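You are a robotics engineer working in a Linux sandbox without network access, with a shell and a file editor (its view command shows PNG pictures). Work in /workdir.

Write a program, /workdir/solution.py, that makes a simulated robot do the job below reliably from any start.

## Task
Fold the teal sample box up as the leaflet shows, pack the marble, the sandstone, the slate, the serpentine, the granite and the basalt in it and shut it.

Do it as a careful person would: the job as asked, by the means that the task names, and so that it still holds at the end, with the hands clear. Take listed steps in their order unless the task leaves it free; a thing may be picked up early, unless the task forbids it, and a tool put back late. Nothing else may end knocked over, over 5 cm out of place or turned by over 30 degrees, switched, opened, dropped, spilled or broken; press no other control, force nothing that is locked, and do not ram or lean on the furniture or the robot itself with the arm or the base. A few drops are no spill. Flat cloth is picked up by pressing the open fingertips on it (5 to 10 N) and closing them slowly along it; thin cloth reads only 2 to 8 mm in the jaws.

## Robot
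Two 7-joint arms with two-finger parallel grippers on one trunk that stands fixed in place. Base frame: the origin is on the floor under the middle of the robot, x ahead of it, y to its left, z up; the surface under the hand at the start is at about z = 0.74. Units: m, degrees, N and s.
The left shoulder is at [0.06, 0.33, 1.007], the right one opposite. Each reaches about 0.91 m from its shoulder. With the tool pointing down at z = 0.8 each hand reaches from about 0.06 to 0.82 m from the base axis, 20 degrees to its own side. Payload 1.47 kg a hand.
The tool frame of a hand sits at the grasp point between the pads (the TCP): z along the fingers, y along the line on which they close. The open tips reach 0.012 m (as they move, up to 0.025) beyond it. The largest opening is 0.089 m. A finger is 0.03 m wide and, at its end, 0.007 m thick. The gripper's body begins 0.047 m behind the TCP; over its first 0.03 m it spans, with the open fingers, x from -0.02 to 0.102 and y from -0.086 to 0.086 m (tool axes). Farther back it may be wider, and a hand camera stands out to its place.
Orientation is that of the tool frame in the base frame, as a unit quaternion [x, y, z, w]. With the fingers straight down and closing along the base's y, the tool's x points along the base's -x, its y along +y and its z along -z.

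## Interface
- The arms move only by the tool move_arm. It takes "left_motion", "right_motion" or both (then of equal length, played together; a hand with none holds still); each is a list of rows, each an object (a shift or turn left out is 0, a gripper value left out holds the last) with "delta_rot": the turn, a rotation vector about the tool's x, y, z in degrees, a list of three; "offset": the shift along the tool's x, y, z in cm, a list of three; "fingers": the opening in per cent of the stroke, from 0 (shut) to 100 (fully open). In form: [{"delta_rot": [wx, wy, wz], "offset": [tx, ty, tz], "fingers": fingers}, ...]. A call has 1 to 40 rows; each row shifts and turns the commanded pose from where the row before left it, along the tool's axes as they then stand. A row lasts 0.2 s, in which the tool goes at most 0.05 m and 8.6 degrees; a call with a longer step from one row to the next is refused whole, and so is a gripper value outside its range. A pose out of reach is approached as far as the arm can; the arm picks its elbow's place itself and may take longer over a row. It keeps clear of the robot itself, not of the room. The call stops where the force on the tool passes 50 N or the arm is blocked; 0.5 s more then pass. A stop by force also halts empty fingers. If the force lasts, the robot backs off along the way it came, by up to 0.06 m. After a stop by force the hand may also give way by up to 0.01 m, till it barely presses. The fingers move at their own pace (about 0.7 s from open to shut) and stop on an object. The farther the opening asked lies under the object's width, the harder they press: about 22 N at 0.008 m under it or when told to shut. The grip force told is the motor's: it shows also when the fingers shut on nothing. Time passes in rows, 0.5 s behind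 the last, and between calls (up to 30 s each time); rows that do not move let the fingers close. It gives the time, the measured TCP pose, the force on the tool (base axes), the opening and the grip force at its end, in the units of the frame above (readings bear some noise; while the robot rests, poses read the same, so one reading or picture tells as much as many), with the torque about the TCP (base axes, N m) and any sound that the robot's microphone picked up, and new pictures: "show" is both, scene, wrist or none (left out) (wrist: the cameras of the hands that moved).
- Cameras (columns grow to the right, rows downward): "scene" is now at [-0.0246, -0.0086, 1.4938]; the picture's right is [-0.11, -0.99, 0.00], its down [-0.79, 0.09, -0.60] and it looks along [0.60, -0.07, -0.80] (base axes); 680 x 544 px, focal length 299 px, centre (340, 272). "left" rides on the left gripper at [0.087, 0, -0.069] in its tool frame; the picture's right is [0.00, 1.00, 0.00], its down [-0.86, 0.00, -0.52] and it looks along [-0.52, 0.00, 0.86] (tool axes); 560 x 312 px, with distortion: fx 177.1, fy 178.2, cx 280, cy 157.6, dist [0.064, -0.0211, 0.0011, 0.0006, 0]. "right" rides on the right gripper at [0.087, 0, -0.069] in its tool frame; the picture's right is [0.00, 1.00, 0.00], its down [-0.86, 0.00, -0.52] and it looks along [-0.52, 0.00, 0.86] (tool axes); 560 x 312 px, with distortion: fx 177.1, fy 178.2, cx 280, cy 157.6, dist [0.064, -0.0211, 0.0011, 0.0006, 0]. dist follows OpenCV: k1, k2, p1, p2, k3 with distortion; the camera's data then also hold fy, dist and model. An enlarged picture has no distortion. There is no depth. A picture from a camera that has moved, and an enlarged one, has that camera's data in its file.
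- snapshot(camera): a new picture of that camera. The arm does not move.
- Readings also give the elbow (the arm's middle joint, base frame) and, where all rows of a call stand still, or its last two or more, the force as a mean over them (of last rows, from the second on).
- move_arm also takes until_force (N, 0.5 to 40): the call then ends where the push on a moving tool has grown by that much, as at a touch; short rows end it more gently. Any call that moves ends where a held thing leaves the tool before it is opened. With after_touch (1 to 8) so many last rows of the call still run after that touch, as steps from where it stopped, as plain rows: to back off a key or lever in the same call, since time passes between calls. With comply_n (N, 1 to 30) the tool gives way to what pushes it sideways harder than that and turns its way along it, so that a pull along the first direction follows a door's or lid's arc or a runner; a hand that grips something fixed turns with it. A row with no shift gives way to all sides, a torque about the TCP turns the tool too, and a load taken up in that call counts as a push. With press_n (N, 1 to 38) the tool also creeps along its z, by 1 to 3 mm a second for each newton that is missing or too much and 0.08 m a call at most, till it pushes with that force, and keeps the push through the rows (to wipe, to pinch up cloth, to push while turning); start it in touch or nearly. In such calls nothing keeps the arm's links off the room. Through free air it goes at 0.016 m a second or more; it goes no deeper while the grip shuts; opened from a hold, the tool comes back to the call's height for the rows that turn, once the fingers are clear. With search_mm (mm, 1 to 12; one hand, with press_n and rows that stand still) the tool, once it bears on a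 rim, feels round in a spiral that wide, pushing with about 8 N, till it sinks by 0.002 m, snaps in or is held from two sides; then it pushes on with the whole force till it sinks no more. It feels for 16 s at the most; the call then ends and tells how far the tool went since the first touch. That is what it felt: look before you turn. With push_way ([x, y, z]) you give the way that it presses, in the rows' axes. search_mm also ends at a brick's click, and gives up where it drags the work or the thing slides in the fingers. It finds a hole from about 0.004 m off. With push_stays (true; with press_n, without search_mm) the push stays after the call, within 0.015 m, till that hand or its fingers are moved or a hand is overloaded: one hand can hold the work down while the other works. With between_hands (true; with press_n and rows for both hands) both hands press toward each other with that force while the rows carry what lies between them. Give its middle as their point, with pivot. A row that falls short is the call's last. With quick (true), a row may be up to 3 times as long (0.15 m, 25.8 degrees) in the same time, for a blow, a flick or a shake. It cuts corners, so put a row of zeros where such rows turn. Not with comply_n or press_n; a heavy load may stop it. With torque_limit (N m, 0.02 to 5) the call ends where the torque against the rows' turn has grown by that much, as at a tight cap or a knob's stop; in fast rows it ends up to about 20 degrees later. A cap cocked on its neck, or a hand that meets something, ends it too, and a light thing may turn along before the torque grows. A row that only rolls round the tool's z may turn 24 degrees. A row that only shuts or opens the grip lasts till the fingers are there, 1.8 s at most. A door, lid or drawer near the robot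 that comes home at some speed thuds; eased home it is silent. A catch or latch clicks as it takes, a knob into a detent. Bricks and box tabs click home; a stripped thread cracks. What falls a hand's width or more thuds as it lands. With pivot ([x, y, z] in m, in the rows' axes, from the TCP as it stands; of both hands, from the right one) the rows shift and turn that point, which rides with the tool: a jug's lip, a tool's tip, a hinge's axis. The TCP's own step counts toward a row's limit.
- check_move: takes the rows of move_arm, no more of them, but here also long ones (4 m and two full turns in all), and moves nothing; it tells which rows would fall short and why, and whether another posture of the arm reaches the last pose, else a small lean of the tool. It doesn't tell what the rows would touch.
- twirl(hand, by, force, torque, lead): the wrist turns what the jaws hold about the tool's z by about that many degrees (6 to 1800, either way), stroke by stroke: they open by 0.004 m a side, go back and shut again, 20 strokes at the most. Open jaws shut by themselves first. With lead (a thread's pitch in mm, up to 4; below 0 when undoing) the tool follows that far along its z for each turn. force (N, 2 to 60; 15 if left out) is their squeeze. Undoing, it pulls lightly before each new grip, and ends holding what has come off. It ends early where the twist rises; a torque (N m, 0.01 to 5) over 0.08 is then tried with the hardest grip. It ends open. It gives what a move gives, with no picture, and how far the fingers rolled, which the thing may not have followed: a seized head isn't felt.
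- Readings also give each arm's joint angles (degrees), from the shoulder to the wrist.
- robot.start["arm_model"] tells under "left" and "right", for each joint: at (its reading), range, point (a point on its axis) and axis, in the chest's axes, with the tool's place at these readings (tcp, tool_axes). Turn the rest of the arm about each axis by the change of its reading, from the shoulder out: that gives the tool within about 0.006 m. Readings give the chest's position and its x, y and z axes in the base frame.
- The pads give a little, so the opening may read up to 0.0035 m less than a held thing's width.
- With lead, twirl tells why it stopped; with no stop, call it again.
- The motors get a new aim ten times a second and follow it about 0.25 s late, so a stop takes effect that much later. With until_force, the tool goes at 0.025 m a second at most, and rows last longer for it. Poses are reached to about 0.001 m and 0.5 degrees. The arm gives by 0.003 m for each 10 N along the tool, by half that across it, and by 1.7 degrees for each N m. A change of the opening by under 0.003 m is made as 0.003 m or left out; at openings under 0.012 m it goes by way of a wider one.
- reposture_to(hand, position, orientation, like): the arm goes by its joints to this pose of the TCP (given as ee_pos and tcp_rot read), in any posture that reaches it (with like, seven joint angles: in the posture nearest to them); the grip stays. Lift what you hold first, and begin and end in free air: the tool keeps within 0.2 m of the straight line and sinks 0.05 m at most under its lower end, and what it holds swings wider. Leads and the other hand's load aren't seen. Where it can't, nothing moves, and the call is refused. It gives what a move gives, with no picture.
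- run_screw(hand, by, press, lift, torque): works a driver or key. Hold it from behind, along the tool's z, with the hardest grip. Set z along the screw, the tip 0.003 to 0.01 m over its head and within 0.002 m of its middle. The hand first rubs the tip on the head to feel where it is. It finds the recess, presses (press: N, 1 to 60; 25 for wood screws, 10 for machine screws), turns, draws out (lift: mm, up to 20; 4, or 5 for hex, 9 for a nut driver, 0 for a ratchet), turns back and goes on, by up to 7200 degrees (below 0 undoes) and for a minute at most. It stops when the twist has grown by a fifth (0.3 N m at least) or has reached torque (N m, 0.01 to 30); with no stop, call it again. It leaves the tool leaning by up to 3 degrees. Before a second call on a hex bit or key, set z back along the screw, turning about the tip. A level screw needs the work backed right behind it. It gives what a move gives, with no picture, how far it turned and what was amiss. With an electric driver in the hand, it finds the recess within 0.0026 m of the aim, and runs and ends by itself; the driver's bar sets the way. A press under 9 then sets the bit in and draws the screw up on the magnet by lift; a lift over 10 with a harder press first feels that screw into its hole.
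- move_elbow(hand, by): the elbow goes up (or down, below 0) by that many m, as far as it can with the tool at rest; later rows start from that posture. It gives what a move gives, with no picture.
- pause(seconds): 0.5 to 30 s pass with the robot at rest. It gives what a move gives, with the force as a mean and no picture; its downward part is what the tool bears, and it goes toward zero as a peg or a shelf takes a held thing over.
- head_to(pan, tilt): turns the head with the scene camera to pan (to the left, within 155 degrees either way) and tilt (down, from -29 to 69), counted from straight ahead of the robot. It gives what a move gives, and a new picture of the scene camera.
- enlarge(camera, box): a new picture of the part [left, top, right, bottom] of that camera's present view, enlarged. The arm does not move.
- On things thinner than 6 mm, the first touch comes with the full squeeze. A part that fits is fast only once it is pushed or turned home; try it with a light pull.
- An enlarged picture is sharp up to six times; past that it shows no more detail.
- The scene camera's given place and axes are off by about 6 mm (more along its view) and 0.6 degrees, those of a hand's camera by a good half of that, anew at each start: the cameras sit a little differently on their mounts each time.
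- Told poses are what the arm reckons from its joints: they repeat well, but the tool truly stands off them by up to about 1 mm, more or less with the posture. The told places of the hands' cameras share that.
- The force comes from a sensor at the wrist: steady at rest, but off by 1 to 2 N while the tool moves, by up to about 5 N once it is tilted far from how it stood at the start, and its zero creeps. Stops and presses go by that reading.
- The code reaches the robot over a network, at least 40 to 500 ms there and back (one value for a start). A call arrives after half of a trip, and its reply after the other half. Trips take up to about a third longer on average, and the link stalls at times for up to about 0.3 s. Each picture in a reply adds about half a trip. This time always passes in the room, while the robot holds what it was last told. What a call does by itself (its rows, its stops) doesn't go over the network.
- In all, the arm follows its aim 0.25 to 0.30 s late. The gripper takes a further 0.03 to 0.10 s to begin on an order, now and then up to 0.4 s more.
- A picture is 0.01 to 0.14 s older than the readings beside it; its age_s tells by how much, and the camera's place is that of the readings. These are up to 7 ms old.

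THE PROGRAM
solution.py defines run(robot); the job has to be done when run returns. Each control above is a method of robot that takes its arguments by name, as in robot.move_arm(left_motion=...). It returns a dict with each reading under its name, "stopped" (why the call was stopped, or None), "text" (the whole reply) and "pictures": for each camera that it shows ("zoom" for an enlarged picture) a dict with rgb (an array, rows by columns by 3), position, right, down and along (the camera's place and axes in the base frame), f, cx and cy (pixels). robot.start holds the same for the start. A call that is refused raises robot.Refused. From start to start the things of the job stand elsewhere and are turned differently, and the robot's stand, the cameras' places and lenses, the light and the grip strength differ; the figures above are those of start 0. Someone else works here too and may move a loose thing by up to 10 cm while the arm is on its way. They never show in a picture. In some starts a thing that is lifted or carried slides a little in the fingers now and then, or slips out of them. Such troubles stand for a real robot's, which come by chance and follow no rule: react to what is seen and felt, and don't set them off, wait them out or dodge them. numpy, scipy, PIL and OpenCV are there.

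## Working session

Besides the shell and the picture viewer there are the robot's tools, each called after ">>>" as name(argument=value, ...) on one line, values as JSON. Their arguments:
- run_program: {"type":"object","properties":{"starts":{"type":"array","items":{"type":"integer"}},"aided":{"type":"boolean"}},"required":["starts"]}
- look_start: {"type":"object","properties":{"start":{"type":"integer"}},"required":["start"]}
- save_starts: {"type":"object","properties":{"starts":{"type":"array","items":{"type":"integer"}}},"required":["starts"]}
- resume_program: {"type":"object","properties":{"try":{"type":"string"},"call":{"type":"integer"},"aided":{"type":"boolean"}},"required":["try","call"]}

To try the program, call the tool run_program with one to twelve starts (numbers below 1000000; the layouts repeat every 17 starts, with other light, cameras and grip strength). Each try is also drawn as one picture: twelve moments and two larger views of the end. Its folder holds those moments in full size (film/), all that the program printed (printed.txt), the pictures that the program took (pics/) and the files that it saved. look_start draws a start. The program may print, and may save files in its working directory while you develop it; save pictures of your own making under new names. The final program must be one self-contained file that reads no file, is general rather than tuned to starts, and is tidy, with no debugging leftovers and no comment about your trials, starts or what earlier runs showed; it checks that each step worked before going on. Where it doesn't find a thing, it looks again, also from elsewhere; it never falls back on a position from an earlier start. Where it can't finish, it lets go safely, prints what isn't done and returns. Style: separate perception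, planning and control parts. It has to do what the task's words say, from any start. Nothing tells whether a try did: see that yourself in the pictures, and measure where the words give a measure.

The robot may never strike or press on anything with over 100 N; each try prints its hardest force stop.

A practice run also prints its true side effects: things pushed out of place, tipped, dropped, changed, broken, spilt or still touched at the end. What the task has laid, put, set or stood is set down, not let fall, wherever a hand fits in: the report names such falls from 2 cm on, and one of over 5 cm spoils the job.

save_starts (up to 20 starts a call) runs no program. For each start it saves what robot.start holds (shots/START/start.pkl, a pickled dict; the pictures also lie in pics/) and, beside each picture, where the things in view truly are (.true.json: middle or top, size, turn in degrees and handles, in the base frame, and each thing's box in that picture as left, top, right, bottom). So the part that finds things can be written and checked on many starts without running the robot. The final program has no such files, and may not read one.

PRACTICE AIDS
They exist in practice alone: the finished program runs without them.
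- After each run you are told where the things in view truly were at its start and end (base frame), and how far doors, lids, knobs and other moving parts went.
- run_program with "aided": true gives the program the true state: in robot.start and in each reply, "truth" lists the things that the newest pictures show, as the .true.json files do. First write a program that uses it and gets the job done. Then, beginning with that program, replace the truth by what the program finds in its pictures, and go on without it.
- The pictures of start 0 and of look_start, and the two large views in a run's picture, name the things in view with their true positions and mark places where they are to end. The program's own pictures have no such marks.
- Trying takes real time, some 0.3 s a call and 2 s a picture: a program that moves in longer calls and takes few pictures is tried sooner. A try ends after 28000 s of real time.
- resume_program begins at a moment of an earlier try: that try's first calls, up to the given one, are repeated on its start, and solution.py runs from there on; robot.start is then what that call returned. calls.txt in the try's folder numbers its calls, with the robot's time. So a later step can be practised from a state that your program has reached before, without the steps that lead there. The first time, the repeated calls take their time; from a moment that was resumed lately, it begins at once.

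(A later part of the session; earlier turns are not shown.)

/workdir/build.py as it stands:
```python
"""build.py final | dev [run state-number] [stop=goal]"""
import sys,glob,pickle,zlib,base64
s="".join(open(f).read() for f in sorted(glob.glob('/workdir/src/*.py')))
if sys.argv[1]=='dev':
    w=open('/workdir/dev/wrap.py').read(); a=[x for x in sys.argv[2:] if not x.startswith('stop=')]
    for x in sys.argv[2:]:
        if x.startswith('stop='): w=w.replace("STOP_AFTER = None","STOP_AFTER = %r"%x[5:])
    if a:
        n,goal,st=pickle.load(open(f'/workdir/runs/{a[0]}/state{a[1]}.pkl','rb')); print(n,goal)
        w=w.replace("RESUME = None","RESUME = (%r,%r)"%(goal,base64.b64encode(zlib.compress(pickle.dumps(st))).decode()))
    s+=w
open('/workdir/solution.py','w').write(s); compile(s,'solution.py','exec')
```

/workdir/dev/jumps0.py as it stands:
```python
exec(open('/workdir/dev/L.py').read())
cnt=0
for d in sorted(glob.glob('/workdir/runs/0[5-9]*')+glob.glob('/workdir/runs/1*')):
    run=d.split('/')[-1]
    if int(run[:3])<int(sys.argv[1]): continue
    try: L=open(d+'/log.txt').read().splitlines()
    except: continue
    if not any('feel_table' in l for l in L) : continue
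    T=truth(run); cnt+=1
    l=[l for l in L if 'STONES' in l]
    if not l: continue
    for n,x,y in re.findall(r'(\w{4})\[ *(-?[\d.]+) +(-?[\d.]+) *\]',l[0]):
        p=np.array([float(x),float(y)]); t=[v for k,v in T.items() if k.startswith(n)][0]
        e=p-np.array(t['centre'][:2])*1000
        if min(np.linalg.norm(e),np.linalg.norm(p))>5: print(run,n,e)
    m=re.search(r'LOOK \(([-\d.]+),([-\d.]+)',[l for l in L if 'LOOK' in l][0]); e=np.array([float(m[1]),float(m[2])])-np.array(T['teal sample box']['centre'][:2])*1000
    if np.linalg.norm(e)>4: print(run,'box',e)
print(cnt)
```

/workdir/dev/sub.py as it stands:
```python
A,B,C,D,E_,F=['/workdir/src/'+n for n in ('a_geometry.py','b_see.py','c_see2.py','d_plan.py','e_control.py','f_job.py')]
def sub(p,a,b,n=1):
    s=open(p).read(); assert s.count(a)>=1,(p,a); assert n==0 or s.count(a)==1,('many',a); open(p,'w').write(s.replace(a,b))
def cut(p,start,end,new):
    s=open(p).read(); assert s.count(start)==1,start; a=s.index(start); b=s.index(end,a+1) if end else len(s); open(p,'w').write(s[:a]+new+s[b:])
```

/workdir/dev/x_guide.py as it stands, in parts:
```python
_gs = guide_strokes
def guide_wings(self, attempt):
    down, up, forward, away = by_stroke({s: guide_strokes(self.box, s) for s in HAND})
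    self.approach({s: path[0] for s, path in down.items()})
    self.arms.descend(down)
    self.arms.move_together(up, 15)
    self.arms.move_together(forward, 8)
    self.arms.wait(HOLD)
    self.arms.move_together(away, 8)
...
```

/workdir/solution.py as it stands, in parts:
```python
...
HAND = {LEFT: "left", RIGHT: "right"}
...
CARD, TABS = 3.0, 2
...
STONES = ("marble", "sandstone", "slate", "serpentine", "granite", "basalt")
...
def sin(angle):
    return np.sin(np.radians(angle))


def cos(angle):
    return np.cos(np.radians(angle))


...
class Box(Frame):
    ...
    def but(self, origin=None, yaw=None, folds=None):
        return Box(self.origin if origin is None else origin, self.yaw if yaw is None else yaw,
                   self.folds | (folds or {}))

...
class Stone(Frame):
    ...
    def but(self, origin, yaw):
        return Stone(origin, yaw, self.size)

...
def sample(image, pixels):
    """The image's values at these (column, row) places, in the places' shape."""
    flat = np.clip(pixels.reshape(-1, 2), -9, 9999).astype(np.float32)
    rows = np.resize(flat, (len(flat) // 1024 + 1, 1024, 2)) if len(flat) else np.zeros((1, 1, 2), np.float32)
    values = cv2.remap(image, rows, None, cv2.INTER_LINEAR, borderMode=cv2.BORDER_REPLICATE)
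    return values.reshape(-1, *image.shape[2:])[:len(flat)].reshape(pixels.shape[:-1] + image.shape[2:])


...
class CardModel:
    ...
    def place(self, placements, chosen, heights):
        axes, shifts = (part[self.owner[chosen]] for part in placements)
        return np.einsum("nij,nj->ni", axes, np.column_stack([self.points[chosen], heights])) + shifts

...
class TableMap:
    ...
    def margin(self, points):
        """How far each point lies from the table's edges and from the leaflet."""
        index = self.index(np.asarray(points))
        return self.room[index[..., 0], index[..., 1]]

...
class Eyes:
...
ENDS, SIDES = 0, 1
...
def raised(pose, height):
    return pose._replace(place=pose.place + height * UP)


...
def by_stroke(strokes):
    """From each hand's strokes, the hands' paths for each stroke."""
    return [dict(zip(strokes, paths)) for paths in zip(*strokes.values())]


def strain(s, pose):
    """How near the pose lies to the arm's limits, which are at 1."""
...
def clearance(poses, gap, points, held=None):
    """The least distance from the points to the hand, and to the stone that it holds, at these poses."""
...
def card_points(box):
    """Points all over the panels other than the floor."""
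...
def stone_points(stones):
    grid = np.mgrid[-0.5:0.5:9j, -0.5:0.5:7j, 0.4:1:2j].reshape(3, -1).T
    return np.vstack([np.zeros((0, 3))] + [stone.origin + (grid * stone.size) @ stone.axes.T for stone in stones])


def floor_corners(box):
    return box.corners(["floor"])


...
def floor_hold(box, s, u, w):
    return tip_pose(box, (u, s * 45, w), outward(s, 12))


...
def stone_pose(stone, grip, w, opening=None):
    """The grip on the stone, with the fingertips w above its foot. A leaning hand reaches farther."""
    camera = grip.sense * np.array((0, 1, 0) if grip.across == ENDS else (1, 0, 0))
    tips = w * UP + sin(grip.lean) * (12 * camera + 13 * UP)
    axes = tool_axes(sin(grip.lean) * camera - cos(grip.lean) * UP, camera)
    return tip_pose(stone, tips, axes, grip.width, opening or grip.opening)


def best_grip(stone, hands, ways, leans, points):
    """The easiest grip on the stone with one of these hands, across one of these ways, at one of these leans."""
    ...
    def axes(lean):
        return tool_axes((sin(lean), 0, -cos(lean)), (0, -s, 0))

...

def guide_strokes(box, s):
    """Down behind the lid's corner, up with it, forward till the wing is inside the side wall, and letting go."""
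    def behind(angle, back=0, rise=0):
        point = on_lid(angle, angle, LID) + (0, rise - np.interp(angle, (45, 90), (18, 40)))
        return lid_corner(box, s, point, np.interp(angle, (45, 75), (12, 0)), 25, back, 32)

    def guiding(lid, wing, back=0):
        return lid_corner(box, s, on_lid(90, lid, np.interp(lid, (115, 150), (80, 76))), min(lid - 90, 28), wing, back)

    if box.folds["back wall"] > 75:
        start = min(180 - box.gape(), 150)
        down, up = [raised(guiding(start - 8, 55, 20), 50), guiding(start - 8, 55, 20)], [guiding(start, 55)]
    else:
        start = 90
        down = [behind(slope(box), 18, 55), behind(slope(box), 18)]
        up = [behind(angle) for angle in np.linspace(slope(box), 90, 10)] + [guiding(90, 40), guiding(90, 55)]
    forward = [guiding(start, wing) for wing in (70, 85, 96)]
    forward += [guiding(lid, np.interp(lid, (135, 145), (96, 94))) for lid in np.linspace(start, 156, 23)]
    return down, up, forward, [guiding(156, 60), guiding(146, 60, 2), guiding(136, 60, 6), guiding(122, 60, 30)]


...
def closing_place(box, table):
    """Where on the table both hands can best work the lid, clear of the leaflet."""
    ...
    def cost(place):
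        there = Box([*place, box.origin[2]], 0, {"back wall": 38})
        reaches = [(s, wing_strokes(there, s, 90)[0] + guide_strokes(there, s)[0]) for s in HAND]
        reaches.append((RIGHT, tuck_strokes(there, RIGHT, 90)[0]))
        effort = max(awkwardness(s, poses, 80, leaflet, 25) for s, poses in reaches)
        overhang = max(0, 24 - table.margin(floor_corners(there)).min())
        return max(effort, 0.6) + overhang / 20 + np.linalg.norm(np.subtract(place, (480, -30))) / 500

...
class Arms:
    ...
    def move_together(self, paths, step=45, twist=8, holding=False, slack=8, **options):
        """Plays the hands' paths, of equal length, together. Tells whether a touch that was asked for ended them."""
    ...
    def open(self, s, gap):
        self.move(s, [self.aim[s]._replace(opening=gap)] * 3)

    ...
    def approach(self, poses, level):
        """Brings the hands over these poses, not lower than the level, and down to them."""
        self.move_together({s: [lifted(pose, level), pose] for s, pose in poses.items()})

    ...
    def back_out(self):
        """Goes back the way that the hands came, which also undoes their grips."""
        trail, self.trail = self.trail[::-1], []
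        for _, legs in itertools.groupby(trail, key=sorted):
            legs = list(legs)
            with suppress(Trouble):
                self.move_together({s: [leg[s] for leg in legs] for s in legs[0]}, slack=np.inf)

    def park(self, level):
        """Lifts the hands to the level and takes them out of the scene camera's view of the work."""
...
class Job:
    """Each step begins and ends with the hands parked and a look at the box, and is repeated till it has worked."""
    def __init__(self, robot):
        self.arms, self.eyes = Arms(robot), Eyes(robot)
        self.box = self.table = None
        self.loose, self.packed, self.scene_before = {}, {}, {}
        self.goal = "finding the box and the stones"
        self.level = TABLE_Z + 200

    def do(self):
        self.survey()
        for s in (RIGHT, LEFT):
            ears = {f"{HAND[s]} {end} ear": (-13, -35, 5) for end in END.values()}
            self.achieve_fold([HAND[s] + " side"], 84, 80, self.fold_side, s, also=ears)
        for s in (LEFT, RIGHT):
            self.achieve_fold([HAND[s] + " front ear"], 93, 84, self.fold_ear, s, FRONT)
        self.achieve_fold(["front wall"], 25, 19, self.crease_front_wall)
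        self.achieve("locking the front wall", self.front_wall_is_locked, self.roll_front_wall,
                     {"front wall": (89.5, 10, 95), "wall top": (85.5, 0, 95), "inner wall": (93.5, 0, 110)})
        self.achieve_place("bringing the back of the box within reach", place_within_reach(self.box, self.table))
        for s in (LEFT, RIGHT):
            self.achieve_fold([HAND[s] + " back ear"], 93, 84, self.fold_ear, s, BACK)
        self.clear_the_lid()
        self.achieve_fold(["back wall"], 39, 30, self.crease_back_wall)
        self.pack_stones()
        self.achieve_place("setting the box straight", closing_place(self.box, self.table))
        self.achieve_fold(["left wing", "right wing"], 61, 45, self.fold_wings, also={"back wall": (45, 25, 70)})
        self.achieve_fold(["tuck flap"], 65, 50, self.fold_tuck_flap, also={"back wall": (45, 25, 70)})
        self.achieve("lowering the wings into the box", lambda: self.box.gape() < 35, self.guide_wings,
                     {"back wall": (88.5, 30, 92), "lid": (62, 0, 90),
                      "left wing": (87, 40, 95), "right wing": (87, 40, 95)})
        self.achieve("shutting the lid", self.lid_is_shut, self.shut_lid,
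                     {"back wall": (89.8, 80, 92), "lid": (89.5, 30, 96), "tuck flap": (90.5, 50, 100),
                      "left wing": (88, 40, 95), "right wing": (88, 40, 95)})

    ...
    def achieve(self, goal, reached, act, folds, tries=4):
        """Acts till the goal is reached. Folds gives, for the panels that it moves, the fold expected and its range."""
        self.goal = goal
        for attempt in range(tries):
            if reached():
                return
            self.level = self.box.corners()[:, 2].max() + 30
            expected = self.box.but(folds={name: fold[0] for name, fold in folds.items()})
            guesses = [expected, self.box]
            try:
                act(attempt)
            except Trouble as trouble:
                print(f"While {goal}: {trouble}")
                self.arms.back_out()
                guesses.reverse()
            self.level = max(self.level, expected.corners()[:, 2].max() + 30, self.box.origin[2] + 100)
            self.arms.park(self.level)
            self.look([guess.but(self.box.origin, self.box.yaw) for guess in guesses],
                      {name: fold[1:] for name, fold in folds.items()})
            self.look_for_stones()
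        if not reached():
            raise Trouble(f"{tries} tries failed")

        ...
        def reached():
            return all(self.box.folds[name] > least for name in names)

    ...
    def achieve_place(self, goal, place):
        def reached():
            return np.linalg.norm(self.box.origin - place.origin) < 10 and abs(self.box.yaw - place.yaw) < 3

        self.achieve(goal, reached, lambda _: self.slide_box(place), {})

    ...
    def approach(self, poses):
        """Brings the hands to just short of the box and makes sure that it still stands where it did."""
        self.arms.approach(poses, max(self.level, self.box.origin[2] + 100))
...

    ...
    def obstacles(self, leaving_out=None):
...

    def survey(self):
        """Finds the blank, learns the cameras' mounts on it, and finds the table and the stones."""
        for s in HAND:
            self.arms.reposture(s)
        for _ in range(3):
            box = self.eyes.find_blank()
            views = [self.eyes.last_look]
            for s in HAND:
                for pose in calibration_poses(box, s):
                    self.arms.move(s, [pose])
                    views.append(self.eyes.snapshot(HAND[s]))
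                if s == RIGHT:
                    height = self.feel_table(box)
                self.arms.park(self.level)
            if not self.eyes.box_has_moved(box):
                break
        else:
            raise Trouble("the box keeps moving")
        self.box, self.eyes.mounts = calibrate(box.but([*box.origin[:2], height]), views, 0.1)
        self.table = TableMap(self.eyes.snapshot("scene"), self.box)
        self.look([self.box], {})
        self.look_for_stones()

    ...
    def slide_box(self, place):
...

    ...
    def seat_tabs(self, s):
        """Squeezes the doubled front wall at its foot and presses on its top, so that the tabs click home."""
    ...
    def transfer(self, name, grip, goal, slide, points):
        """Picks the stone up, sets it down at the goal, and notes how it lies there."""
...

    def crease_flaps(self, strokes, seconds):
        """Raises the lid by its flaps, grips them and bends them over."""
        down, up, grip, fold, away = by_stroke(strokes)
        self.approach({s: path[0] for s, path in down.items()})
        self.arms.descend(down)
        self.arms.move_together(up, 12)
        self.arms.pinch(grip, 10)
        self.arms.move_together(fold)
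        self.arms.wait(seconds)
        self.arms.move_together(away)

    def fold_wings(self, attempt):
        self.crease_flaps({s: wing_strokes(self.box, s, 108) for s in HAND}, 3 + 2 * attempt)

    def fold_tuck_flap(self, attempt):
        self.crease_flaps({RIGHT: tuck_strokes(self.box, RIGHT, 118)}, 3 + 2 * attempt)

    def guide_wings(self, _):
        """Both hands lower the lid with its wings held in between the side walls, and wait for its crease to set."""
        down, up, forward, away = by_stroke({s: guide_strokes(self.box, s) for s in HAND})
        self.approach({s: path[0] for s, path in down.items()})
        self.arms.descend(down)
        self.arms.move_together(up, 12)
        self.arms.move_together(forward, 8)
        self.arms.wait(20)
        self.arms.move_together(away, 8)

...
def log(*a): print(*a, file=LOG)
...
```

```bash
cd /workdir; head -30 runs/067_start1012/log.txt | cut -c1-200; sed -i "s/if not any('feel_table' in l for l in L) : continue/if 'start' not in run or not any('right side' in l for l in L[:12]): continue/" dev/jumps0.py; python3 dev/jumps0.py 56
```

```text
[27] LOOK (499.5,31.5,739.7,-14.2) sup0.99
[29] STONES marb[369.8 290.5] sand[ 475.7 -199.1] slat[ 595.6 -201.4] serp[593.6 255. ] gran[566.  345.2] basa[ 720.4 -237.9]
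[29] == folding the right side (29s)
[30] move approach | l15 [ 0.5 43.2 60.5] F[ 0.4  0.1 -0.1] g0.0 | r15 [  -0.2 -181.7   60.2] F[ 0.3  0.6 -0.3] g0.0
[32] move fold_side | l11 [-0.7 44.6  8.2] F[-0.3  0.2  0.3] g0.0 | r11 [   0.4 -183.6    8.6] F[-0.  -0.2  0.1] g0.0
[33] move bear | l8 [ 1.  44.1  5.3] F[-8.8  0.9 21.1] g0.0
[34] move fold_side | l7 [ 1.1 44.2  5.3] F[-3.  -0.3 22.6] g0.0
[35] move fold_side | r2 [  -0.1 -184.1    3.9] F[ 0.2 -0.1  0.1] g0.0
[36] move fold_side | r5 [  -0.3 -183.5   -0.4] F[0. 0. 0.] g0.0 STOP stopped in row 5 (right hand): the force on the tool changed by as much as was asked; the commanded pose now l
[37] move lift_edge | r4 [  -0.1 -180.1   -0.2] F[ 0.  -0.4  0. ] g0.0
[38] move bear | r7 [   0.1 -176.    -0.5] F[ -1.7 -12.4   5.4] g0.0
[39] move lift_edge | r16 [   0.5 -166.2   27.1] F[ -0.2 -11.1   2.1] g0.0
[40] move lift_edge | r5 [   0.2 -183.8   28.6] F[ 0.1 -0.1  0. ] g0.0
[41] move lift_edge | r11 [   0.5 -179.3   -0.4] F[-0.2 -0.5  1.2] g0.0
[42] move bear | r7 [   0.  -172.8   -0.4] F[ -1.  -13.6   7.7] g0.0
[43] move lift_edge | r16 [  -0.  -159.5   27. ] F[ 0.5 -7.1  1.8] g0.0
[44] move lift_edge | r7 [  -0.3 -185.2   28.1] F[ 0.2 -0.1  0. ] g0.0
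[45] move fold_side | r25 [   0.9 -124.8   37.8] F[ 0.9 -2.6  0.4] g0.0
[46] move fold_side | r13 [  0.7 -90.1  24.6] F[ -3.7 -11.7  13. ] g0.0
[47] paus wait
[48] move fold_side | r11 [   0.5 -155.6   42.1] F[ 0.3 -0.2  0. ] g0.0
[49] move rise | l3 [-3.3 46.9 86.5] F[-0.3  0.3  0.3] g0.0
[50] move park | l1 [ -3.4  46.6 100. ] F[0.  0.  0.1] g0.0
[51] move park | r2 [   0.7 -155.6   99.9] F[ 0.1 -0.1  0.4] g0.0
[52] move park | l10 [-242.1  390.8  233.7] F[-0.   0.1 -0.1] g0.0
[54] move park | r14 [ -11.3 -520.3  235.6] F[ 0.1 -0.2 -0.1] g0.0
[56] LOOK (502.6,34.1,739.7,-14.3) sup0.98 rs=87 rfe=-21 rbe=-19
[58] STONES marb[369.8 290.5] sand[ 475.7 -199.1] slat[ 595.6 -201.7] serp[593.3 255. ] gran[566.  345.2] basa[ 720.4 -237.9]
[58] == folding the left side (77s)
[59] move approach | l15 [ -0.3 182.7  59.3] F[-0.2  0.  -0.4] g0.0 | r15 [ -0.3 -44.8  59.5] F[ 0.3 -0.1  0.1] g0.0
39
```

```bash
cd /workdir; cp -r src src_067; python3 - <<'E'
exec(open('/workdir/dev/sub.py').read())
sub(F,'''        for _ in range(3):
            if arms.clicks < TABS:
                self.seat_tabs(-s)
''','''        for _ in range(3):
            self.seat_tabs(-s)
            if arms.clicks >= TABS:
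                break
''')
sub(F,'''        self.achieve_place("setting the box straight", closing_place(self.box, self.table))
''','''        self.lid_place = closing_place(self.box, self.table)
''')
sub(F,"self.box = self.table = None","self.box = self.table = self.lid_place = None")
sub(F,'''"left wing": (87, 40, 95), "right wing": (87, 40, 95)})''','''"left wing": (87, 40, 95), "right wing": (87, 40, 95)}, 6)''')
sub(F,'''        self.goal = goal
        for attempt in range(tries):
            if reached():
                return
''','''        for attempt in range(tries):
            self.goal = goal
            if reached():
                return
''')
sub(F,'''                guesses.reverse()
            self.level = max(''','''                guesses.reverse()
            self.goal = goal
            self.level = max(''')
sub(F,"place.origin) < 10 and abs(self.box.yaw - place.yaw) < 3","place.origin) < 15 and abs(self.box.yaw - place.yaw) < 4")
sub(F,'''    def crease_flaps(self''','''    def set_straight(self):
        """Brings the box to where its lid can be worked, unless the lid is already over its sides."""
        if self.box.folds["back wall"] < 75:
            self.achieve_place("setting the box straight", self.lid_place)

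    def crease_flaps(self''')
sub(F,'''    def fold_wings(self, attempt):
''','''    def fold_wings(self, attempt):
        self.set_straight()
''')
sub(F,'''    def fold_tuck_flap(self, attempt):
''','''    def fold_tuck_flap(self, attempt):
        self.set_straight()
''')
sub(F,'''    def guide_wings(self, _):''','''    def guide_wings(self, attempt):''')
sub(F,'''        down, up, forward, away = by_stroke({s: guide_strokes(self.box, s) for s in HAND})
''','''        self.set_straight()
        down, up, forward, away = by_stroke({s: guide_strokes(self.box, s, min(158 + attempt, 161)) for s in HAND})
''')
sub(D,"def guide_strokes(box, s):","def guide_strokes(box, s, top):")
sub(D,"np.linspace(start, 156, 23)","np.linspace(start, top, 24)")
sub(D,"[guiding(156, 60), guiding(146, 60, 2)","[guiding(top, 60), guiding(146, 60, 2)")
sub(D,"guide_strokes(there, s)[0]","guide_strokes(there, s, 150)[0]")
E
python3 dev/lint.py
cat > dev/x_move.py <<'E'

# ---- dev experiment: move things behind the program's back
import random
_achieve = Job.achieve
def shift_box(self, flat, rng):
    box, arms = self.box, self.arms
    pts = stone_points(list(self.loose.values())); opts = []
    for a in range(0, 360, 20):
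        there = box.but(box.origin + 90 * np.array([cos(a), sin(a), 0]), box.yaw + (0 if flat else rng.choice((-12, 12))))
        clear = min(KDTree(card_points(box.but(box.origin + k * (there.origin - box.origin), there.yaw))[:, :2]).query(pts[:, :2])[0].min(initial=99) for k in (0.5, 1))
        opts.append((min(clear, 15) + min(self.table.margin(floor_corners(there)).min(), 20) - 0.3 * max(0, there.origin[0] - 600) - 0.3 * max(0, 440 - there.origin[0]) + 3 * rng.random(), a, there))
    there = max(opts, key=lambda o: o[:2])[2]
    if flat:
        arms.approach({s: floor_hold(box, s, 0, 30)._replace(place=floor_hold(box, s, 0, 30).place + s * 25 * box.axes[:, 1]) for s in HAND}, self.level)
        arms.move_together({s: [raised(arms.aim[s], -24)] for s in HAND}, 5)
        arms.move_together({s: [raised(arms.aim[s], -9)] for s in HAND}, 2)
        arms.move_together({s: [arms.aim[s]._replace(place=arms.aim[s].place + there.origin - box.origin)] for s in HAND}, 6)
    else:
        self.slide_box(there)
    arms.park(self.level); self.box = box
    log("[0] CHECK secretly moved box by", there.origin - box.origin, there.yaw - box.yaw)
def shift_stone(self, name, rng):
    stone = self.loose[name]; points = np.vstack([self.obstacles(name), card_points(self.box)])
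    grip = best_grip(stone, HAND, (ENDS, SIDES), (0,), points); opts = []
    r = rng.choice((15, 40, 95))
    for a in range(0, 360, 20):
        there = stone.but(stone.origin + r * np.array([cos(a), sin(a), 0]), stone.yaw + rng.uniform(-25, 25))
        opts.append((min(clearance([stone_pose(there, grip, 6)], grip.opening, points, 55), 8) + min(self.table.margin(there.origin), 40) - 30 * max(0, strain(grip.hand, stone_pose(there, grip, 6)) - 0.7) + 3 * rng.random(), a, there))
    there = max(opts, key=lambda o: o[:2])[2]
    self.transfer(name, grip, there, 0, points); self.arms.park(self.level); self.loose[name] = stone
    log("[0] CHECK secretly moved", name, there.origin - stone.origin)
def achieve(self, goal, reached, act, folds, tries=4):
    if not hasattr(self, "plan"):
        self.rng = random.Random(int(self.box.origin[0] * 1000))
        self.plan = set(self.rng.sample(["folding the right side", "folding the left side", "folding the left front ear", "folding the front wall", "locking the front wall", "folding the right back ear", "folding the back wall"], 2)
                        + self.rng.sample(["packing the " + n for n in STONES], 3) + self.rng.sample(["folding the left wing and the right wing", "folding the tuck flap", "lowering the wings into the box"], 1))
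        self.boxstone = self.rng.choice([g for g in self.plan if g.startswith("packing")])
    def act2(attempt):
        if goal in self.plan:
            self.plan.remove(goal); box = self.box; loose = dict(self.loose)
            try:
                if goal.startswith("packing") and goal != self.boxstone: shift_stone(self, goal.split()[2], self.rng)
                else: shift_box(self, goal.endswith("side"), self.rng)
            except Trouble as t:
                log("[0] CHECK secret move failed", t); self.arms.back_out(); self.arms.park(self.level); self.box = box; self.loose = loose
        act(attempt)
    _achieve(self, goal, reached, act2, folds, tries)
Job.achieve = achieve
E
python3 build.py dev; cat dev/x_move.py >> solution.py
```

```text
1916 lines
```

>>> run_program(starts=[1020,1021,1022,1023,1024,1025])

```text
start 1020: the program ran to its end; ended at 1248 s after 622 calls; force stops 0; side effects: none; picture: runs/069_start1020/film.png
truly, at the start (base frame, m): teal sample box middle [0.529, -0.088, 0.741], turned -84.0 degrees; marble middle [0.521, 0.16, 0.75], turned -40.0 degrees; teal sample box inside top [0.531, -0.088, 0.743], turned -84.0 degrees; sandstone middle [0.584, -0.371, 0.75], turned -15.0 degrees; slate middle [0.697, -0.277, 0.75], turned 101.0 degrees; serpentine middle [0.545, 0.295, 0.75], turned 49.0 degrees; granite middle [0.441, 0.14, 0.75], turned 69.0 degrees; basalt middle [0.435, -0.288, 0.75], turned -105.0 degrees; teal sample box right front ear middle [0.453, -0.234, 0.741], turned to -0.0 degrees (shut 90.0, open 0.0); teal sample box left front ear middle [0.422, 0.038, 0.741], turned to -0.0 degrees (shut 90.0, open 0.0); teal sample box inner wall middle [0.381, -0.105, 0.741],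 turned to -0.0 degrees (shut 90.0, open 0.0); teal sample box wall top middle [0.409, -0.102, 0.741], turned to -0.0 degrees (shut 90.0, open 0.0); teal sample box front wall middle [0.438, -0.098, 0.741], turned to -0.0 degrees (shut 90.0, open 0.0); teal sample box right side middle [0.545, -0.224, 0.741], turned to 0.0 degrees (shut 90.0, open 0.0); teal sample box left side middle [0.514, 0.048, 0.741], turned to 0.0 degrees (shut 90.0, open 0.0); teal sample box left back ear middle [0.605, 0.059, 0.741], turned to 0.0 degrees (shut 90.0, open 0.0)
truly, at the end (base frame, m): teal sample box middle [0.471, -0.031, 0.741], turned -90.0 degrees; marble middle [0.499, 0.03, 0.753], turned -89.0 degrees; teal sample box inside top [0.472, -0.031, 0.743], turned -90.0 degrees; sandstone middle [0.498, -0.091, 0.753], turned -89.0 degrees; slate middle [0.45, -0.092, 0.753], turned 91.0 degrees; serpentine middle [0.45, 0.031, 0.753], turned 91.0 degrees; granite middle [0.446, -0.03, 0.753], turned -90.0 degrees; teal sample box right lid wing middle [0.475, -0.138, 0.774], turned to 88.2 degrees (shut 90.0, open 0.0); teal sample box right side middle [0.472, -0.142, 0.767], turned to 91.2 degrees (shut 90.0, open 0.0); teal sample box right front ear middle [0.408, -0.113, 0.766], turned to 89.6 degrees (shut 90.0, open 0.0)
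truly, parts that move: teal sample box right front ear turns from 90 (shut) to 0 (open) degrees: -0 at the start, -32.7 to 163.6 on the way, 89.6 at the end; teal sample box left front ear turns from 90 (shut) to 0 (open) degrees: -0 at the start, -28.3 to 162.7 on the way, 89.6 at the end; teal sample box inner wall turns from 90 (shut) to 0 (open) degrees: -0 at the start, -0 to 108.1 on the way, 90.4 at the end; teal sample box wall top turns from 90 (shut) to 0 (open) degrees: -0 at the start, -0 to 98.3 on the way, 88.8 at the end; teal sample box front wall turns from 90 (shut) to 0 (open) degrees: -0 at the start, -0 to 90.9 on the way, 89.4 at the end; teal sample box right side turns from 90 (shut) to 0 (open) degrees: 0 at the start, 0 to 147.9 on the way, 91.2 at the end; teal sample box left side turns from 90 (shut) to 0 (open) degrees: 0 at the start, 0 to 147 on the way, 91.1 at the end; teal sample box left back ear turns from 90 (shut) to 0 (open) degrees: 0 at the start, -28.3 to 160.1 on the way, 89.5 at the end
While folding the right side: the box has moved
While folding the left front ear: the box has moved
While packing the marble: the box has moved
While packing the slate: the stone is not in the fingers
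While packing the basalt: the fingers came down on something
While setting the box straight: the box has moved
DONE [622] LOOK (472.6,-31.5,739.8,0.6) sup0.74 fw=88 wt=84 iw=93 bw=88 lid=92 tf=89 ls=91 lfe=94 lbe=91 lw=88 rs=90 rfe=91 rbe=91 rw=88

start 1021: the program ran to its end; ended at 1220 s after 608 calls; force stops 0; side effects: none; picture: runs/069_start1021/film.png
truly, at the start (base frame, m): teal sample box middle [0.528, 0.156, 0.741], turned -108.0 degrees; marble middle [0.73, 0.339, 0.75], turned 42.0 degrees; teal sample box inside top [0.529, 0.155, 0.743], turned -108.0 degrees; sandstone middle [0.412, -0.112, 0.75], turned -125.0 degrees; slate middle [0.501, -0.122, 0.75], turned 127.0 degrees; serpentine middle [0.468, 0.378, 0.75], turned -156.0 degrees; granite middle [0.627, 0.448, 0.75], turned -120.0 degrees; basalt middle [0.624, -0.232, 0.75], turned 41.0 degrees; teal sample box inner wall middle [0.385, 0.201, 0.741], turned to -0.0 degrees (shut 90.0, open 0.0); teal sample box wall top middle [0.412, 0.193, 0.741], turned to -0.0 degrees (shut 90.0, open 0.0); teal sample box front wall middle [0.44, 0.184, 0.741], turned to -0.0 degrees (shut 90.0, open 0.0); teal sample box left front ear middle [0.481, 0.314, 0.741], turned to -0.0 degrees (shut 90.0, open 0.0); teal sample box right front ear middle [0.398, 0.053, 0.741], turned to -0.0 degrees (shut 90.0, open 0.0); teal sample box right side middle [0.486, 0.025, 0.741], turned to 0.0 degrees (shut 90.0, open 0.0); teal sample box left side middle [0.569, 0.286, 0.741], turned to 0.0 degrees (shut 90.0, open 0.0); teal sample box right back ear middle [0.574, -0.003, 0.741], turned to 0.0 degrees (shut 90.0, open 0.0)
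truly, at the end (base frame, m): teal sample box middle [0.476, -0.031, 0.741], turned -90.0 degrees; marble middle [0.505, 0.03, 0.753], turned -90.0 degrees; teal sample box inside top [0.478, -0.031, 0.743], turned -90.0 degrees; sandstone middle [0.504, -0.092, 0.753], turned -90.0 degrees; slate middle [0.456, -0.092, 0.753], turned 90.0 degrees; serpentine middle [0.455, 0.03, 0.753], turned -90.0 degrees; granite middle [0.448, -0.03, 0.753], turned 90.0 degrees; teal sample box right side middle [0.477, -0.142, 0.767], turned to 90.5 degrees (shut 90.0, open 0.0); teal sample box right lid wing middle [0.479, -0.139, 0.774], turned to 88.1 degrees (shut 90.0, open 0.0); teal sample box right front ear middle [0.413, -0.113, 0.767], turned to 89.6 degrees (shut 90.0, open 0.0)
truly, parts that move: teal sample box inner wall turns from 90 (shut) to 0 (open) degrees: -0 at the start, -0 to 109.6 on the way, 90.3 at the end; teal sample box wall top turns from 90 (shut) to 0 (open) degrees: -0 at the start, -0 to 98.7 on the way, 88.9 at the end; teal sample box front wall turns from 90 (shut) to 0 (open) degrees: -0 at the start, -0 to 90.7 on the way, 89.4 at the end; teal sample box left front ear turns from 90 (shut) to 0 (open) degrees: -0 at the start, -28.5 to 162.5 on the way, 89.6 at the end; teal sample box right front ear turns from 90 (shut) to 0 (open) degrees: -0 at the start, -57.6 to 160 on the way, 89.6 at the end; teal sample box right side turns from 90 (shut) to 0 (open) degrees: 0 at the start, 0 to 154.4 on the way, 90.5 at the end; teal sample box left side turns from 90 (shut) to 0 (open) degrees: 0 at the start, 0 to 147 on the way, 89.6 at the end; teal sample box right back ear turns from 90 (shut) to 0 (open) degrees: 0 at the start,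 -57.5 to 159.9 on the way, 90.1 at the end
While folding the right side: the box has moved
While folding the left front ear: the box has moved
While packing the sandstone: the box has moved
While packing the granite: it is no longer where it was seen
While lowering the wings into the box: the box has moved
DONE [608] LOOK (477.4,-31.7,739.6,0.1) sup0.87 fw=89 wt=84 iw=93 bw=90 lid=90 tf=89 ls=91 lfe=91 lbe=92 lw=85 rs=90 rfe=90 rbe=92 rw=88

start 1022: the program ran to its end; ended at 789 s after 324 calls; force stops 0; side effects: none; picture: runs/069_start1022/film.png
truly, at the start (base frame, m): teal sample box middle [0.507, 0.028, 0.741], turned -85.0 degrees; marble middle [0.475, 0.372, 0.75], turned -152.0 degrees; teal sample box inside top [0.508, 0.028, 0.743], turned -85.0 degrees; sandstone middle [0.598, -0.197, 0.75], turned 48.0 degrees; slate middle [0.421, -0.238, 0.75], turned -178.0 degrees; serpentine middle [0.575, 0.303, 0.75], turned -68.0 degrees; granite middle [0.406, 0.227, 0.75], turned -142.0 degrees; basalt middle [0.37, -0.324, 0.75], turned 112.0 degrees; teal sample box right back ear middle [0.611, -0.1, 0.741], turned to 0.0 degrees (shut 90.0, open 0.0); teal sample box right side middle [0.52, -0.109, 0.741], turned to 0.0 degrees (shut 90.0, open 0.0); teal sample box left front ear middle [0.402, 0.156, 0.741], turned to -0.0 degrees (shut 90.0, open 0.0); teal sample box left side middle [0.494, 0.165, 0.741], turned to 0.0 degrees (shut 90.0, open 0.0); teal sample box right lid wing middle [0.7, -0.08, 0.741], turned to 0.0 degrees (shut 90.0, open 0.0); teal sample box right front ear middle [0.427, -0.117, 0.741], turned to -0.0 degrees (shut 90.0, open 0.0); teal sample box left back ear middle [0.585, 0.173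, 0.741], turned to 0.0 degrees (shut 90.0, open 0.0); teal sample box front wall middle [0.415, 0.019, 0.741], turned to -0.0 degrees (shut 90.0, open 0.0)
truly, at the end (base frame, m): teal sample box middle [0.561, 0.107, 0.749], turned -84.0 degrees; marble middle [0.475, 0.372, 0.75], turned -152.0 degrees; teal sample box inside top [0.563, 0.107, 0.751], turned -84.0 degrees; sandstone middle [0.598, -0.197, 0.75], turned 48.0 degrees; slate middle [0.421, -0.238, 0.75], turned -178.0 degrees; serpentine middle [0.575, 0.303, 0.75], turned -68.0 degrees; granite middle [0.406, 0.227, 0.75], turned -142.0 degrees; basalt middle [0.37, -0.324, 0.75], turned 112.0 degrees; teal sample box left front ear middle [0.493, 0.183, 0.782], turned to 89.6 degrees (shut 90.0, open 0.0); teal sample box left side middle [0.553, 0.218, 0.775], turned to 90.2 degrees (shut 90.0, open 0.0); teal sample box wall top middle [0.505, 0.101, 0.808], turned to 87.3 degrees (shut 90.0, open 0.0); teal sample box left back ear middle [0.617, 0.196, 0.767], turned to 92.5 degrees (shut 90.0, open 0.0)
truly, parts that move: teal sample box right back ear turns from 90 (shut) to 0 (open) degrees: 0 at the start, -33.5 to 162.3 on the way, 90.6 at the end; teal sample box right side turns from 90 (shut) to 0 (open) degrees: 0 at the start, 0 to 148.2 on the way, 89.9 at the end; teal sample box left front ear turns from 90 (shut) to 0 (open) degrees: -0 at the start, -39.2 to 159.7 on the way, 89.6 at the end; teal sample box left side turns from 90 (shut) to 0 (open) degrees: 0 at the start, 0 to 149.5 on the way, 90.2 at the end; teal sample box right lid wing turns from 90 (shut) to 0 (open) degrees: 0 at the start, 0 to 0.4 on the way, 0.4 at the end; teal sample box right front ear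 turns from 90 (shut) to 0 (open) degrees: -0 at the start, -33.5 to 162.8 on the way, 89.6 at the end; teal sample box left back ear turns from 90 (shut) to 0 (open) degrees: 0 at the start, -39.1 to 162.4 on the way, 92.5 at the end; teal sample box front wall turns from 90 (shut) to 0 (open) degrees: -0 at the start, -0 to 90.8 on the way, 89.4 at the end
While folding the front wall: the box has moved
While folding the right back ear: the box has moved
Not done: folding the back wall (4 tries failed). Not packed: marble, sandstone, slate, serpentine, granite, basalt. The box is not shut.

start 1023: the program ran to its end; ended at 1184 s after 593 calls; force stops 0; side effects: none; picture: runs/069_start1023/film.png
truly, at the start (base frame, m): teal sample box middle [0.55, -0.016, 0.741], turned -80.0 degrees; marble middle [0.542, 0.211, 0.75], turned 50.0 degrees; teal sample box inside top [0.551, -0.016, 0.743], turned -80.0 degrees; sandstone middle [0.568, -0.279, 0.75], turned 89.0 degrees; slate middle [0.466, -0.367, 0.75], turned 45.0 degrees; serpentine middle [0.596, 0.357, 0.75], turned -20.0 degrees; granite middle [0.694, 0.213, 0.75], turned 170.0 degrees; basalt middle [0.576, -0.384, 0.75], turned -92.0 degrees; teal sample box right front ear middle [0.483, -0.167, 0.741], turned to -0.0 degrees (shut 90.0, open 0.0); teal sample box right side middle [0.574, -0.151, 0.741], turned to 0.0 degrees (shut 90.0, open 0.0); teal sample box left front ear middle [0.434, 0.102, 0.741], turned to -0.0 degrees (shut 90.0, open 0.0); teal sample box left side middle [0.525, 0.119, 0.741], turned to 0.0 degrees (shut 90.0, open 0.0); teal sample box right back ear middle [0.664, -0.135, 0.741], turned to 0.0 degrees (shut 90.0, open 0.0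); teal sample box front wall middle [0.459, -0.032, 0.741], turned to -0.0 degrees (shut 90.0, open 0.0); teal sample box wall top middle [0.43, -0.038, 0.741], turned to -0.0 degrees (shut 90.0, open 0.0); teal sample box inner wall middle [0.402, -0.043, 0.741], turned to -0.0 degrees (shut 90.0, open 0.0)
truly, at the end (base frame, m): teal sample box middle [0.471, -0.032, 0.741], turned -87.0 degrees; marble middle [0.494, 0.028, 0.753], turned 92.0 degrees; teal sample box inside top [0.473, -0.032, 0.743], turned -87.0 degrees; sandstone middle [0.501, -0.092, 0.753], turned 92.0 degrees; slate middle [0.452, -0.095, 0.753], turned 92.0 degrees; serpentine middle [0.446, 0.026, 0.753], turned -88.0 degrees; granite middle [0.443, -0.033, 0.753], turned 92.0 degrees; teal sample box right side middle [0.476, -0.144, 0.767], turned to 89.2 degrees (shut 90.0, open 0.0); teal sample box right lid wing middle [0.479, -0.14, 0.774], turned to 87.8 degrees (shut 90.0, open 0.0); teal sample box right front ear middle [0.412, -0.118, 0.767], turned to 89.6 degrees (shut 90.0, open 0.0)
truly, parts that move: teal sample box right front ear turns from 90 (shut) to 0 (open) degrees: -0 at the start, -27.9 to 159.1 on the way, 89.6 at the end; teal sample box right side turns from 90 (shut) to 0 (open) degrees: 0 at the start, 0 to 146.7 on the way, 89.2 at the end; teal sample box left front ear turns from 90 (shut) to 0 (open) degrees: -0 at the start, -37.8 to 163.9 on the way, 89.6 at the end; teal sample box left side turns from 90 (shut) to 0 (open) degrees: 0 at the start, 0 to 149.2 on the way, 89.2 at the end; teal sample box right back ear turns from 90 (shut) to 0 (open) degrees: 0 at the start, -27.9 to 159.7 on the way, 89.5 at the end; teal sample box front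 wall turns from 90 (shut) to 0 (open) degrees: -0 at the start, -0 to 91.1 on the way, 89.4 at the end; teal sample box wall top turns from 90 (shut) to 0 (open) degrees: -0 at the start, -0 to 97.1 on the way, 87.1 at the end; teal sample box inner wall turns from 90 (shut) to 0 (open) degrees: -0 at the start, -0 to 108.7 on the way, 92.1 at the end
While folding the left front ear: the box has moved
While locking the front wall: the box has moved
While packing the serpentine: the box has moved
While packing the basalt: it is no longer where it was seen
While lowering the wings into the box: the box has moved
DONE [593] LOOK (470.2,-35.1,738.9,2.7) sup0.28 fw=90 wt=84 iw=93 bw=90 lid=90 tf=89 ls=91 lfe=93 lbe=94 lw=88 rs=89 rfe=89 rbe=92 rw=88

start 1024: the program ran to its end; ended at 1459 s after 634 calls; force stops 0; side effects: none; picture: runs/069_start1024/film.png
truly, at the start (base frame, m): teal sample box middle [0.52, 0.126, 0.741], turned -64.0 degrees; marble middle [0.474, 0.357, 0.75], turned -5.0 degrees; teal sample box inside top [0.522, 0.127, 0.743], turned -64.0 degrees; sandstone middle [0.456, -0.13, 0.75], turned -152.0 degrees; slate middle [0.551, -0.194, 0.75], turned 69.0 degrees; serpentine middle [0.738, 0.396, 0.75], turned -96.0 degrees; granite middle [0.46, 0.433, 0.75], turned -173.0 degrees; basalt middle [0.65, -0.212, 0.75], turned 98.0 degrees; teal sample box right front ear middle [0.496, -0.037, 0.741], turned to -0.0 degrees (shut 90.0, open 0.0); teal sample box right side middle [0.58, 0.003, 0.741], turned to 0.0 degrees (shut 90.0, open 0.0); teal sample box wall top middle [0.411, 0.074, 0.741], turned to -0.0 degrees (shut 90.0, open 0.0); teal sample box inner wall middle [0.386, 0.062, 0.741],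 turned to -0.0 degrees (shut 90.0, open 0.0); teal sample box front wall middle [0.437, 0.087, 0.741], turned to -0.0 degrees (shut 90.0, open 0.0); teal sample box left front ear middle [0.378, 0.21, 0.741], turned to -0.0 degrees (shut 90.0, open 0.0); teal sample box left side middle [0.461, 0.25, 0.741], turned to 0.0 degrees (shut 90.0, open 0.0); teal sample box right back ear middle [0.662, 0.043, 0.741], turned to 0.0 degrees (shut 90.0, open 0.0)
truly, at the end (base frame, m): teal sample box middle [0.477, -0.03, 0.741], turned -90.0 degrees; marble middle [0.504, 0.031, 0.753], turned -90.0 degrees; teal sample box inside top [0.478, -0.03, 0.743], turned -90.0 degrees; sandstone middle [0.504, -0.092, 0.753], turned -90.0 degrees; slate middle [0.455, -0.091, 0.753], turned 90.0 degrees; serpentine middle [0.455, 0.03, 0.753], turned -90.0 degrees; granite middle [0.449, -0.029, 0.753], turned 90.0 degrees; teal sample box right side middle [0.477, -0.142, 0.767], turned to 89.7 degrees (shut 90.0, open 0.0); teal sample box right lid wing middle [0.479, -0.138, 0.774], turned to 87.9 degrees (shut 90.0, open 0.0); teal sample box right front ear middle [0.413, -0.113, 0.767], turned to 89.6 degrees (shut 90.0, open 0.0)
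truly, parts that move: teal sample box right front ear turns from 90 (shut) to 0 (open) degrees: -0 at the start, -27.9 to 162.3 on the way, 89.6 at the end; teal sample box right side turns from 90 (shut) to 0 (open) degrees: 0 at the start, 0 to 146.7 on the way, 89.7 at the end; teal sample box wall top turns from 90 (shut) to 0 (open) degrees: -0 at the start, -0 to 96.7 on the way, 87.6 at the end; teal sample box inner wall turns from 90 (shut) to 0 (open) degrees: -0 at the start, -0 to 109 on the way, 91.5 at the end; teal sample box front wall turns from 90 (shut) to 0 (open) degrees: -0 at the start, -0 to 91.2 on the way, 89.4 at the end; teal sample box left front ear turns from 90 (shut) to 0 (open) degrees: -0 at the start, -44.7 to 163.4 on the way, 89.6 at the end; teal sample box left side turns from 90 (shut) to 0 (open) degrees: 0 at the start, 0 to 150.9 on the way, 90 at the end; teal sample box right back ear turns from 90 (shut) to 0 (open) degrees: 0 at the start, -27.9 to 159.2 on the way, 90.5 at the end
While folding the left front ear: the box has moved
While folding the back wall: the box has moved
While packing the sandstone: the box has moved
While packing the serpentine: it is no longer where it was seen
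While packing the granite: the fingers came down on something
While lowering the wings into the box: the box has moved
DONE [634] LOOK (476.6,-31.9,739.9,0.2) sup0.73 fw=89 wt=84 iw=93 bw=91 lid=90 tf=89 ls=89 lfe=94 lbe=94 lw=88 rs=91 rfe=92 rbe=93 rw=79

start 1025: the program ran to its end; ended at 825 s after 330 calls; force stops 0; side effects: none; picture: runs/069_start1025/film.png
truly, at the start (base frame, m): teal sample box middle [0.577, -0.031, 0.741], turned -85.0 degrees; marble middle [0.621, 0.371, 0.75], turned 104.0 degrees; teal sample box inside top [0.579, -0.031, 0.743], turned -85.0 degrees; sandstone middle [0.682, -0.272, 0.75], turned -116.0 degrees; slate middle [0.516, -0.277, 0.75], turned 147.0 degrees; serpentine middle [0.71, 0.227, 0.75], turned 115.0 degrees; granite middle [0.561, 0.187, 0.75], turned 156.0 degrees; basalt middle [0.548, -0.365, 0.75], turned -101.0 degrees; teal sample box left front ear middle [0.473, 0.098, 0.741], turned to -0.0 degrees (shut 90.0, open 0.0); teal sample box left side middle [0.565, 0.106, 0.741], turned to 0.0 degrees (shut 90.0, open 0.0); teal sample box wall top middle [0.456, -0.041, 0.741], turned to -0.0 degrees (shut 90.0, open 0.0); teal sample box front wall middle [0.485, -0.039, 0.741], turned to -0.0 degrees (shut 90.0, open 0.0); teal sample box inner wall middle [0.428, -0.044, 0.741], turned to -0.0 degrees (shut 90.0, open 0.0); teal sample box right front ear middle [0.497, -0.175, 0.741], turned to -0.0 degrees (shut 90.0, open 0.0); teal sample box left back ear middle [0.656, 0.114, 0.741], turned to 0.0 degrees (shut 90.0, open 0.0); teal sample box right side middle [0.589, -0.167, 0.741], turned to 0.0 degrees (shut 90.0, open 0.0)
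truly, at the end (base frame, m): teal sample box middle [0.596, -0.067, 0.741], turned -95.0 degrees; marble middle [0.621, 0.371, 0.75], turned 104.0 degrees; teal sample box inside top [0.598, -0.067, 0.743], turned -95.0 degrees; sandstone middle [0.702, -0.352, 0.75], turned -116.0 degrees; slate middle [0.516, -0.277, 0.75], turned 147.0 degrees; serpentine middle [0.71, 0.227, 0.75], turned 115.0 degrees; granite middle [0.561, 0.187, 0.75], turned 156.0 degrees; basalt middle [0.548, -0.365, 0.75], turned -101.0 degrees; teal sample box right front ear middle [0.526, -0.143, 0.767], turned to 89.6 degrees (shut 90.0, open 0.0); teal sample box right side middle [0.586, -0.178, 0.767], turned to 90.0 degrees (shut 90.0, open 0.0)
truly, parts that move: teal sample box left front ear turns from 90 (shut) to 0 (open) degrees: -0 at the start, -51.9 to 161.2 on the way, 89.6 at the end; teal sample box left side turns from 90 (shut) to 0 (open) degrees: 0 at the start, 0 to 152.8 on the way, 90.1 at the end; teal sample box wall top turns from 90 (shut) to 0 (open) degrees: -0 at the start, -0 to 97.3 on the way, 87.8 at the end; teal sample box front wall turns from 90 (shut) to 0 (open) degrees: -0 at the start, -0 to 91 on the way, 89.4 at the end; teal sample box inner wall turns from 90 (shut) to 0 (open) degrees: -0 at the start, -0 to 108.7 on the way, 91.4 at the end; teal sample box right front ear turns from 90 (shut) to 0 (open) degrees: -0 at the start, -29.4 to 160.9 on the way, 89.6 at the end; teal sample box left back ear turns from 90 (shut) to 0 (open) degrees: 0 at the start, -51.8 to 160.8 on the way, 92.8 at the end; teal sample box right side turns from 90 (shut) to 0 (open) degrees: 0 at the start, 0 to 147.2 on the way, 90 at the end
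While folding the left side: the box has moved
While folding the back wall: the box has moved
Not done: folding the back wall (4 tries failed). Not packed: marble, sandstone, slate, serpentine, granite, basalt. The box is not shut.
```

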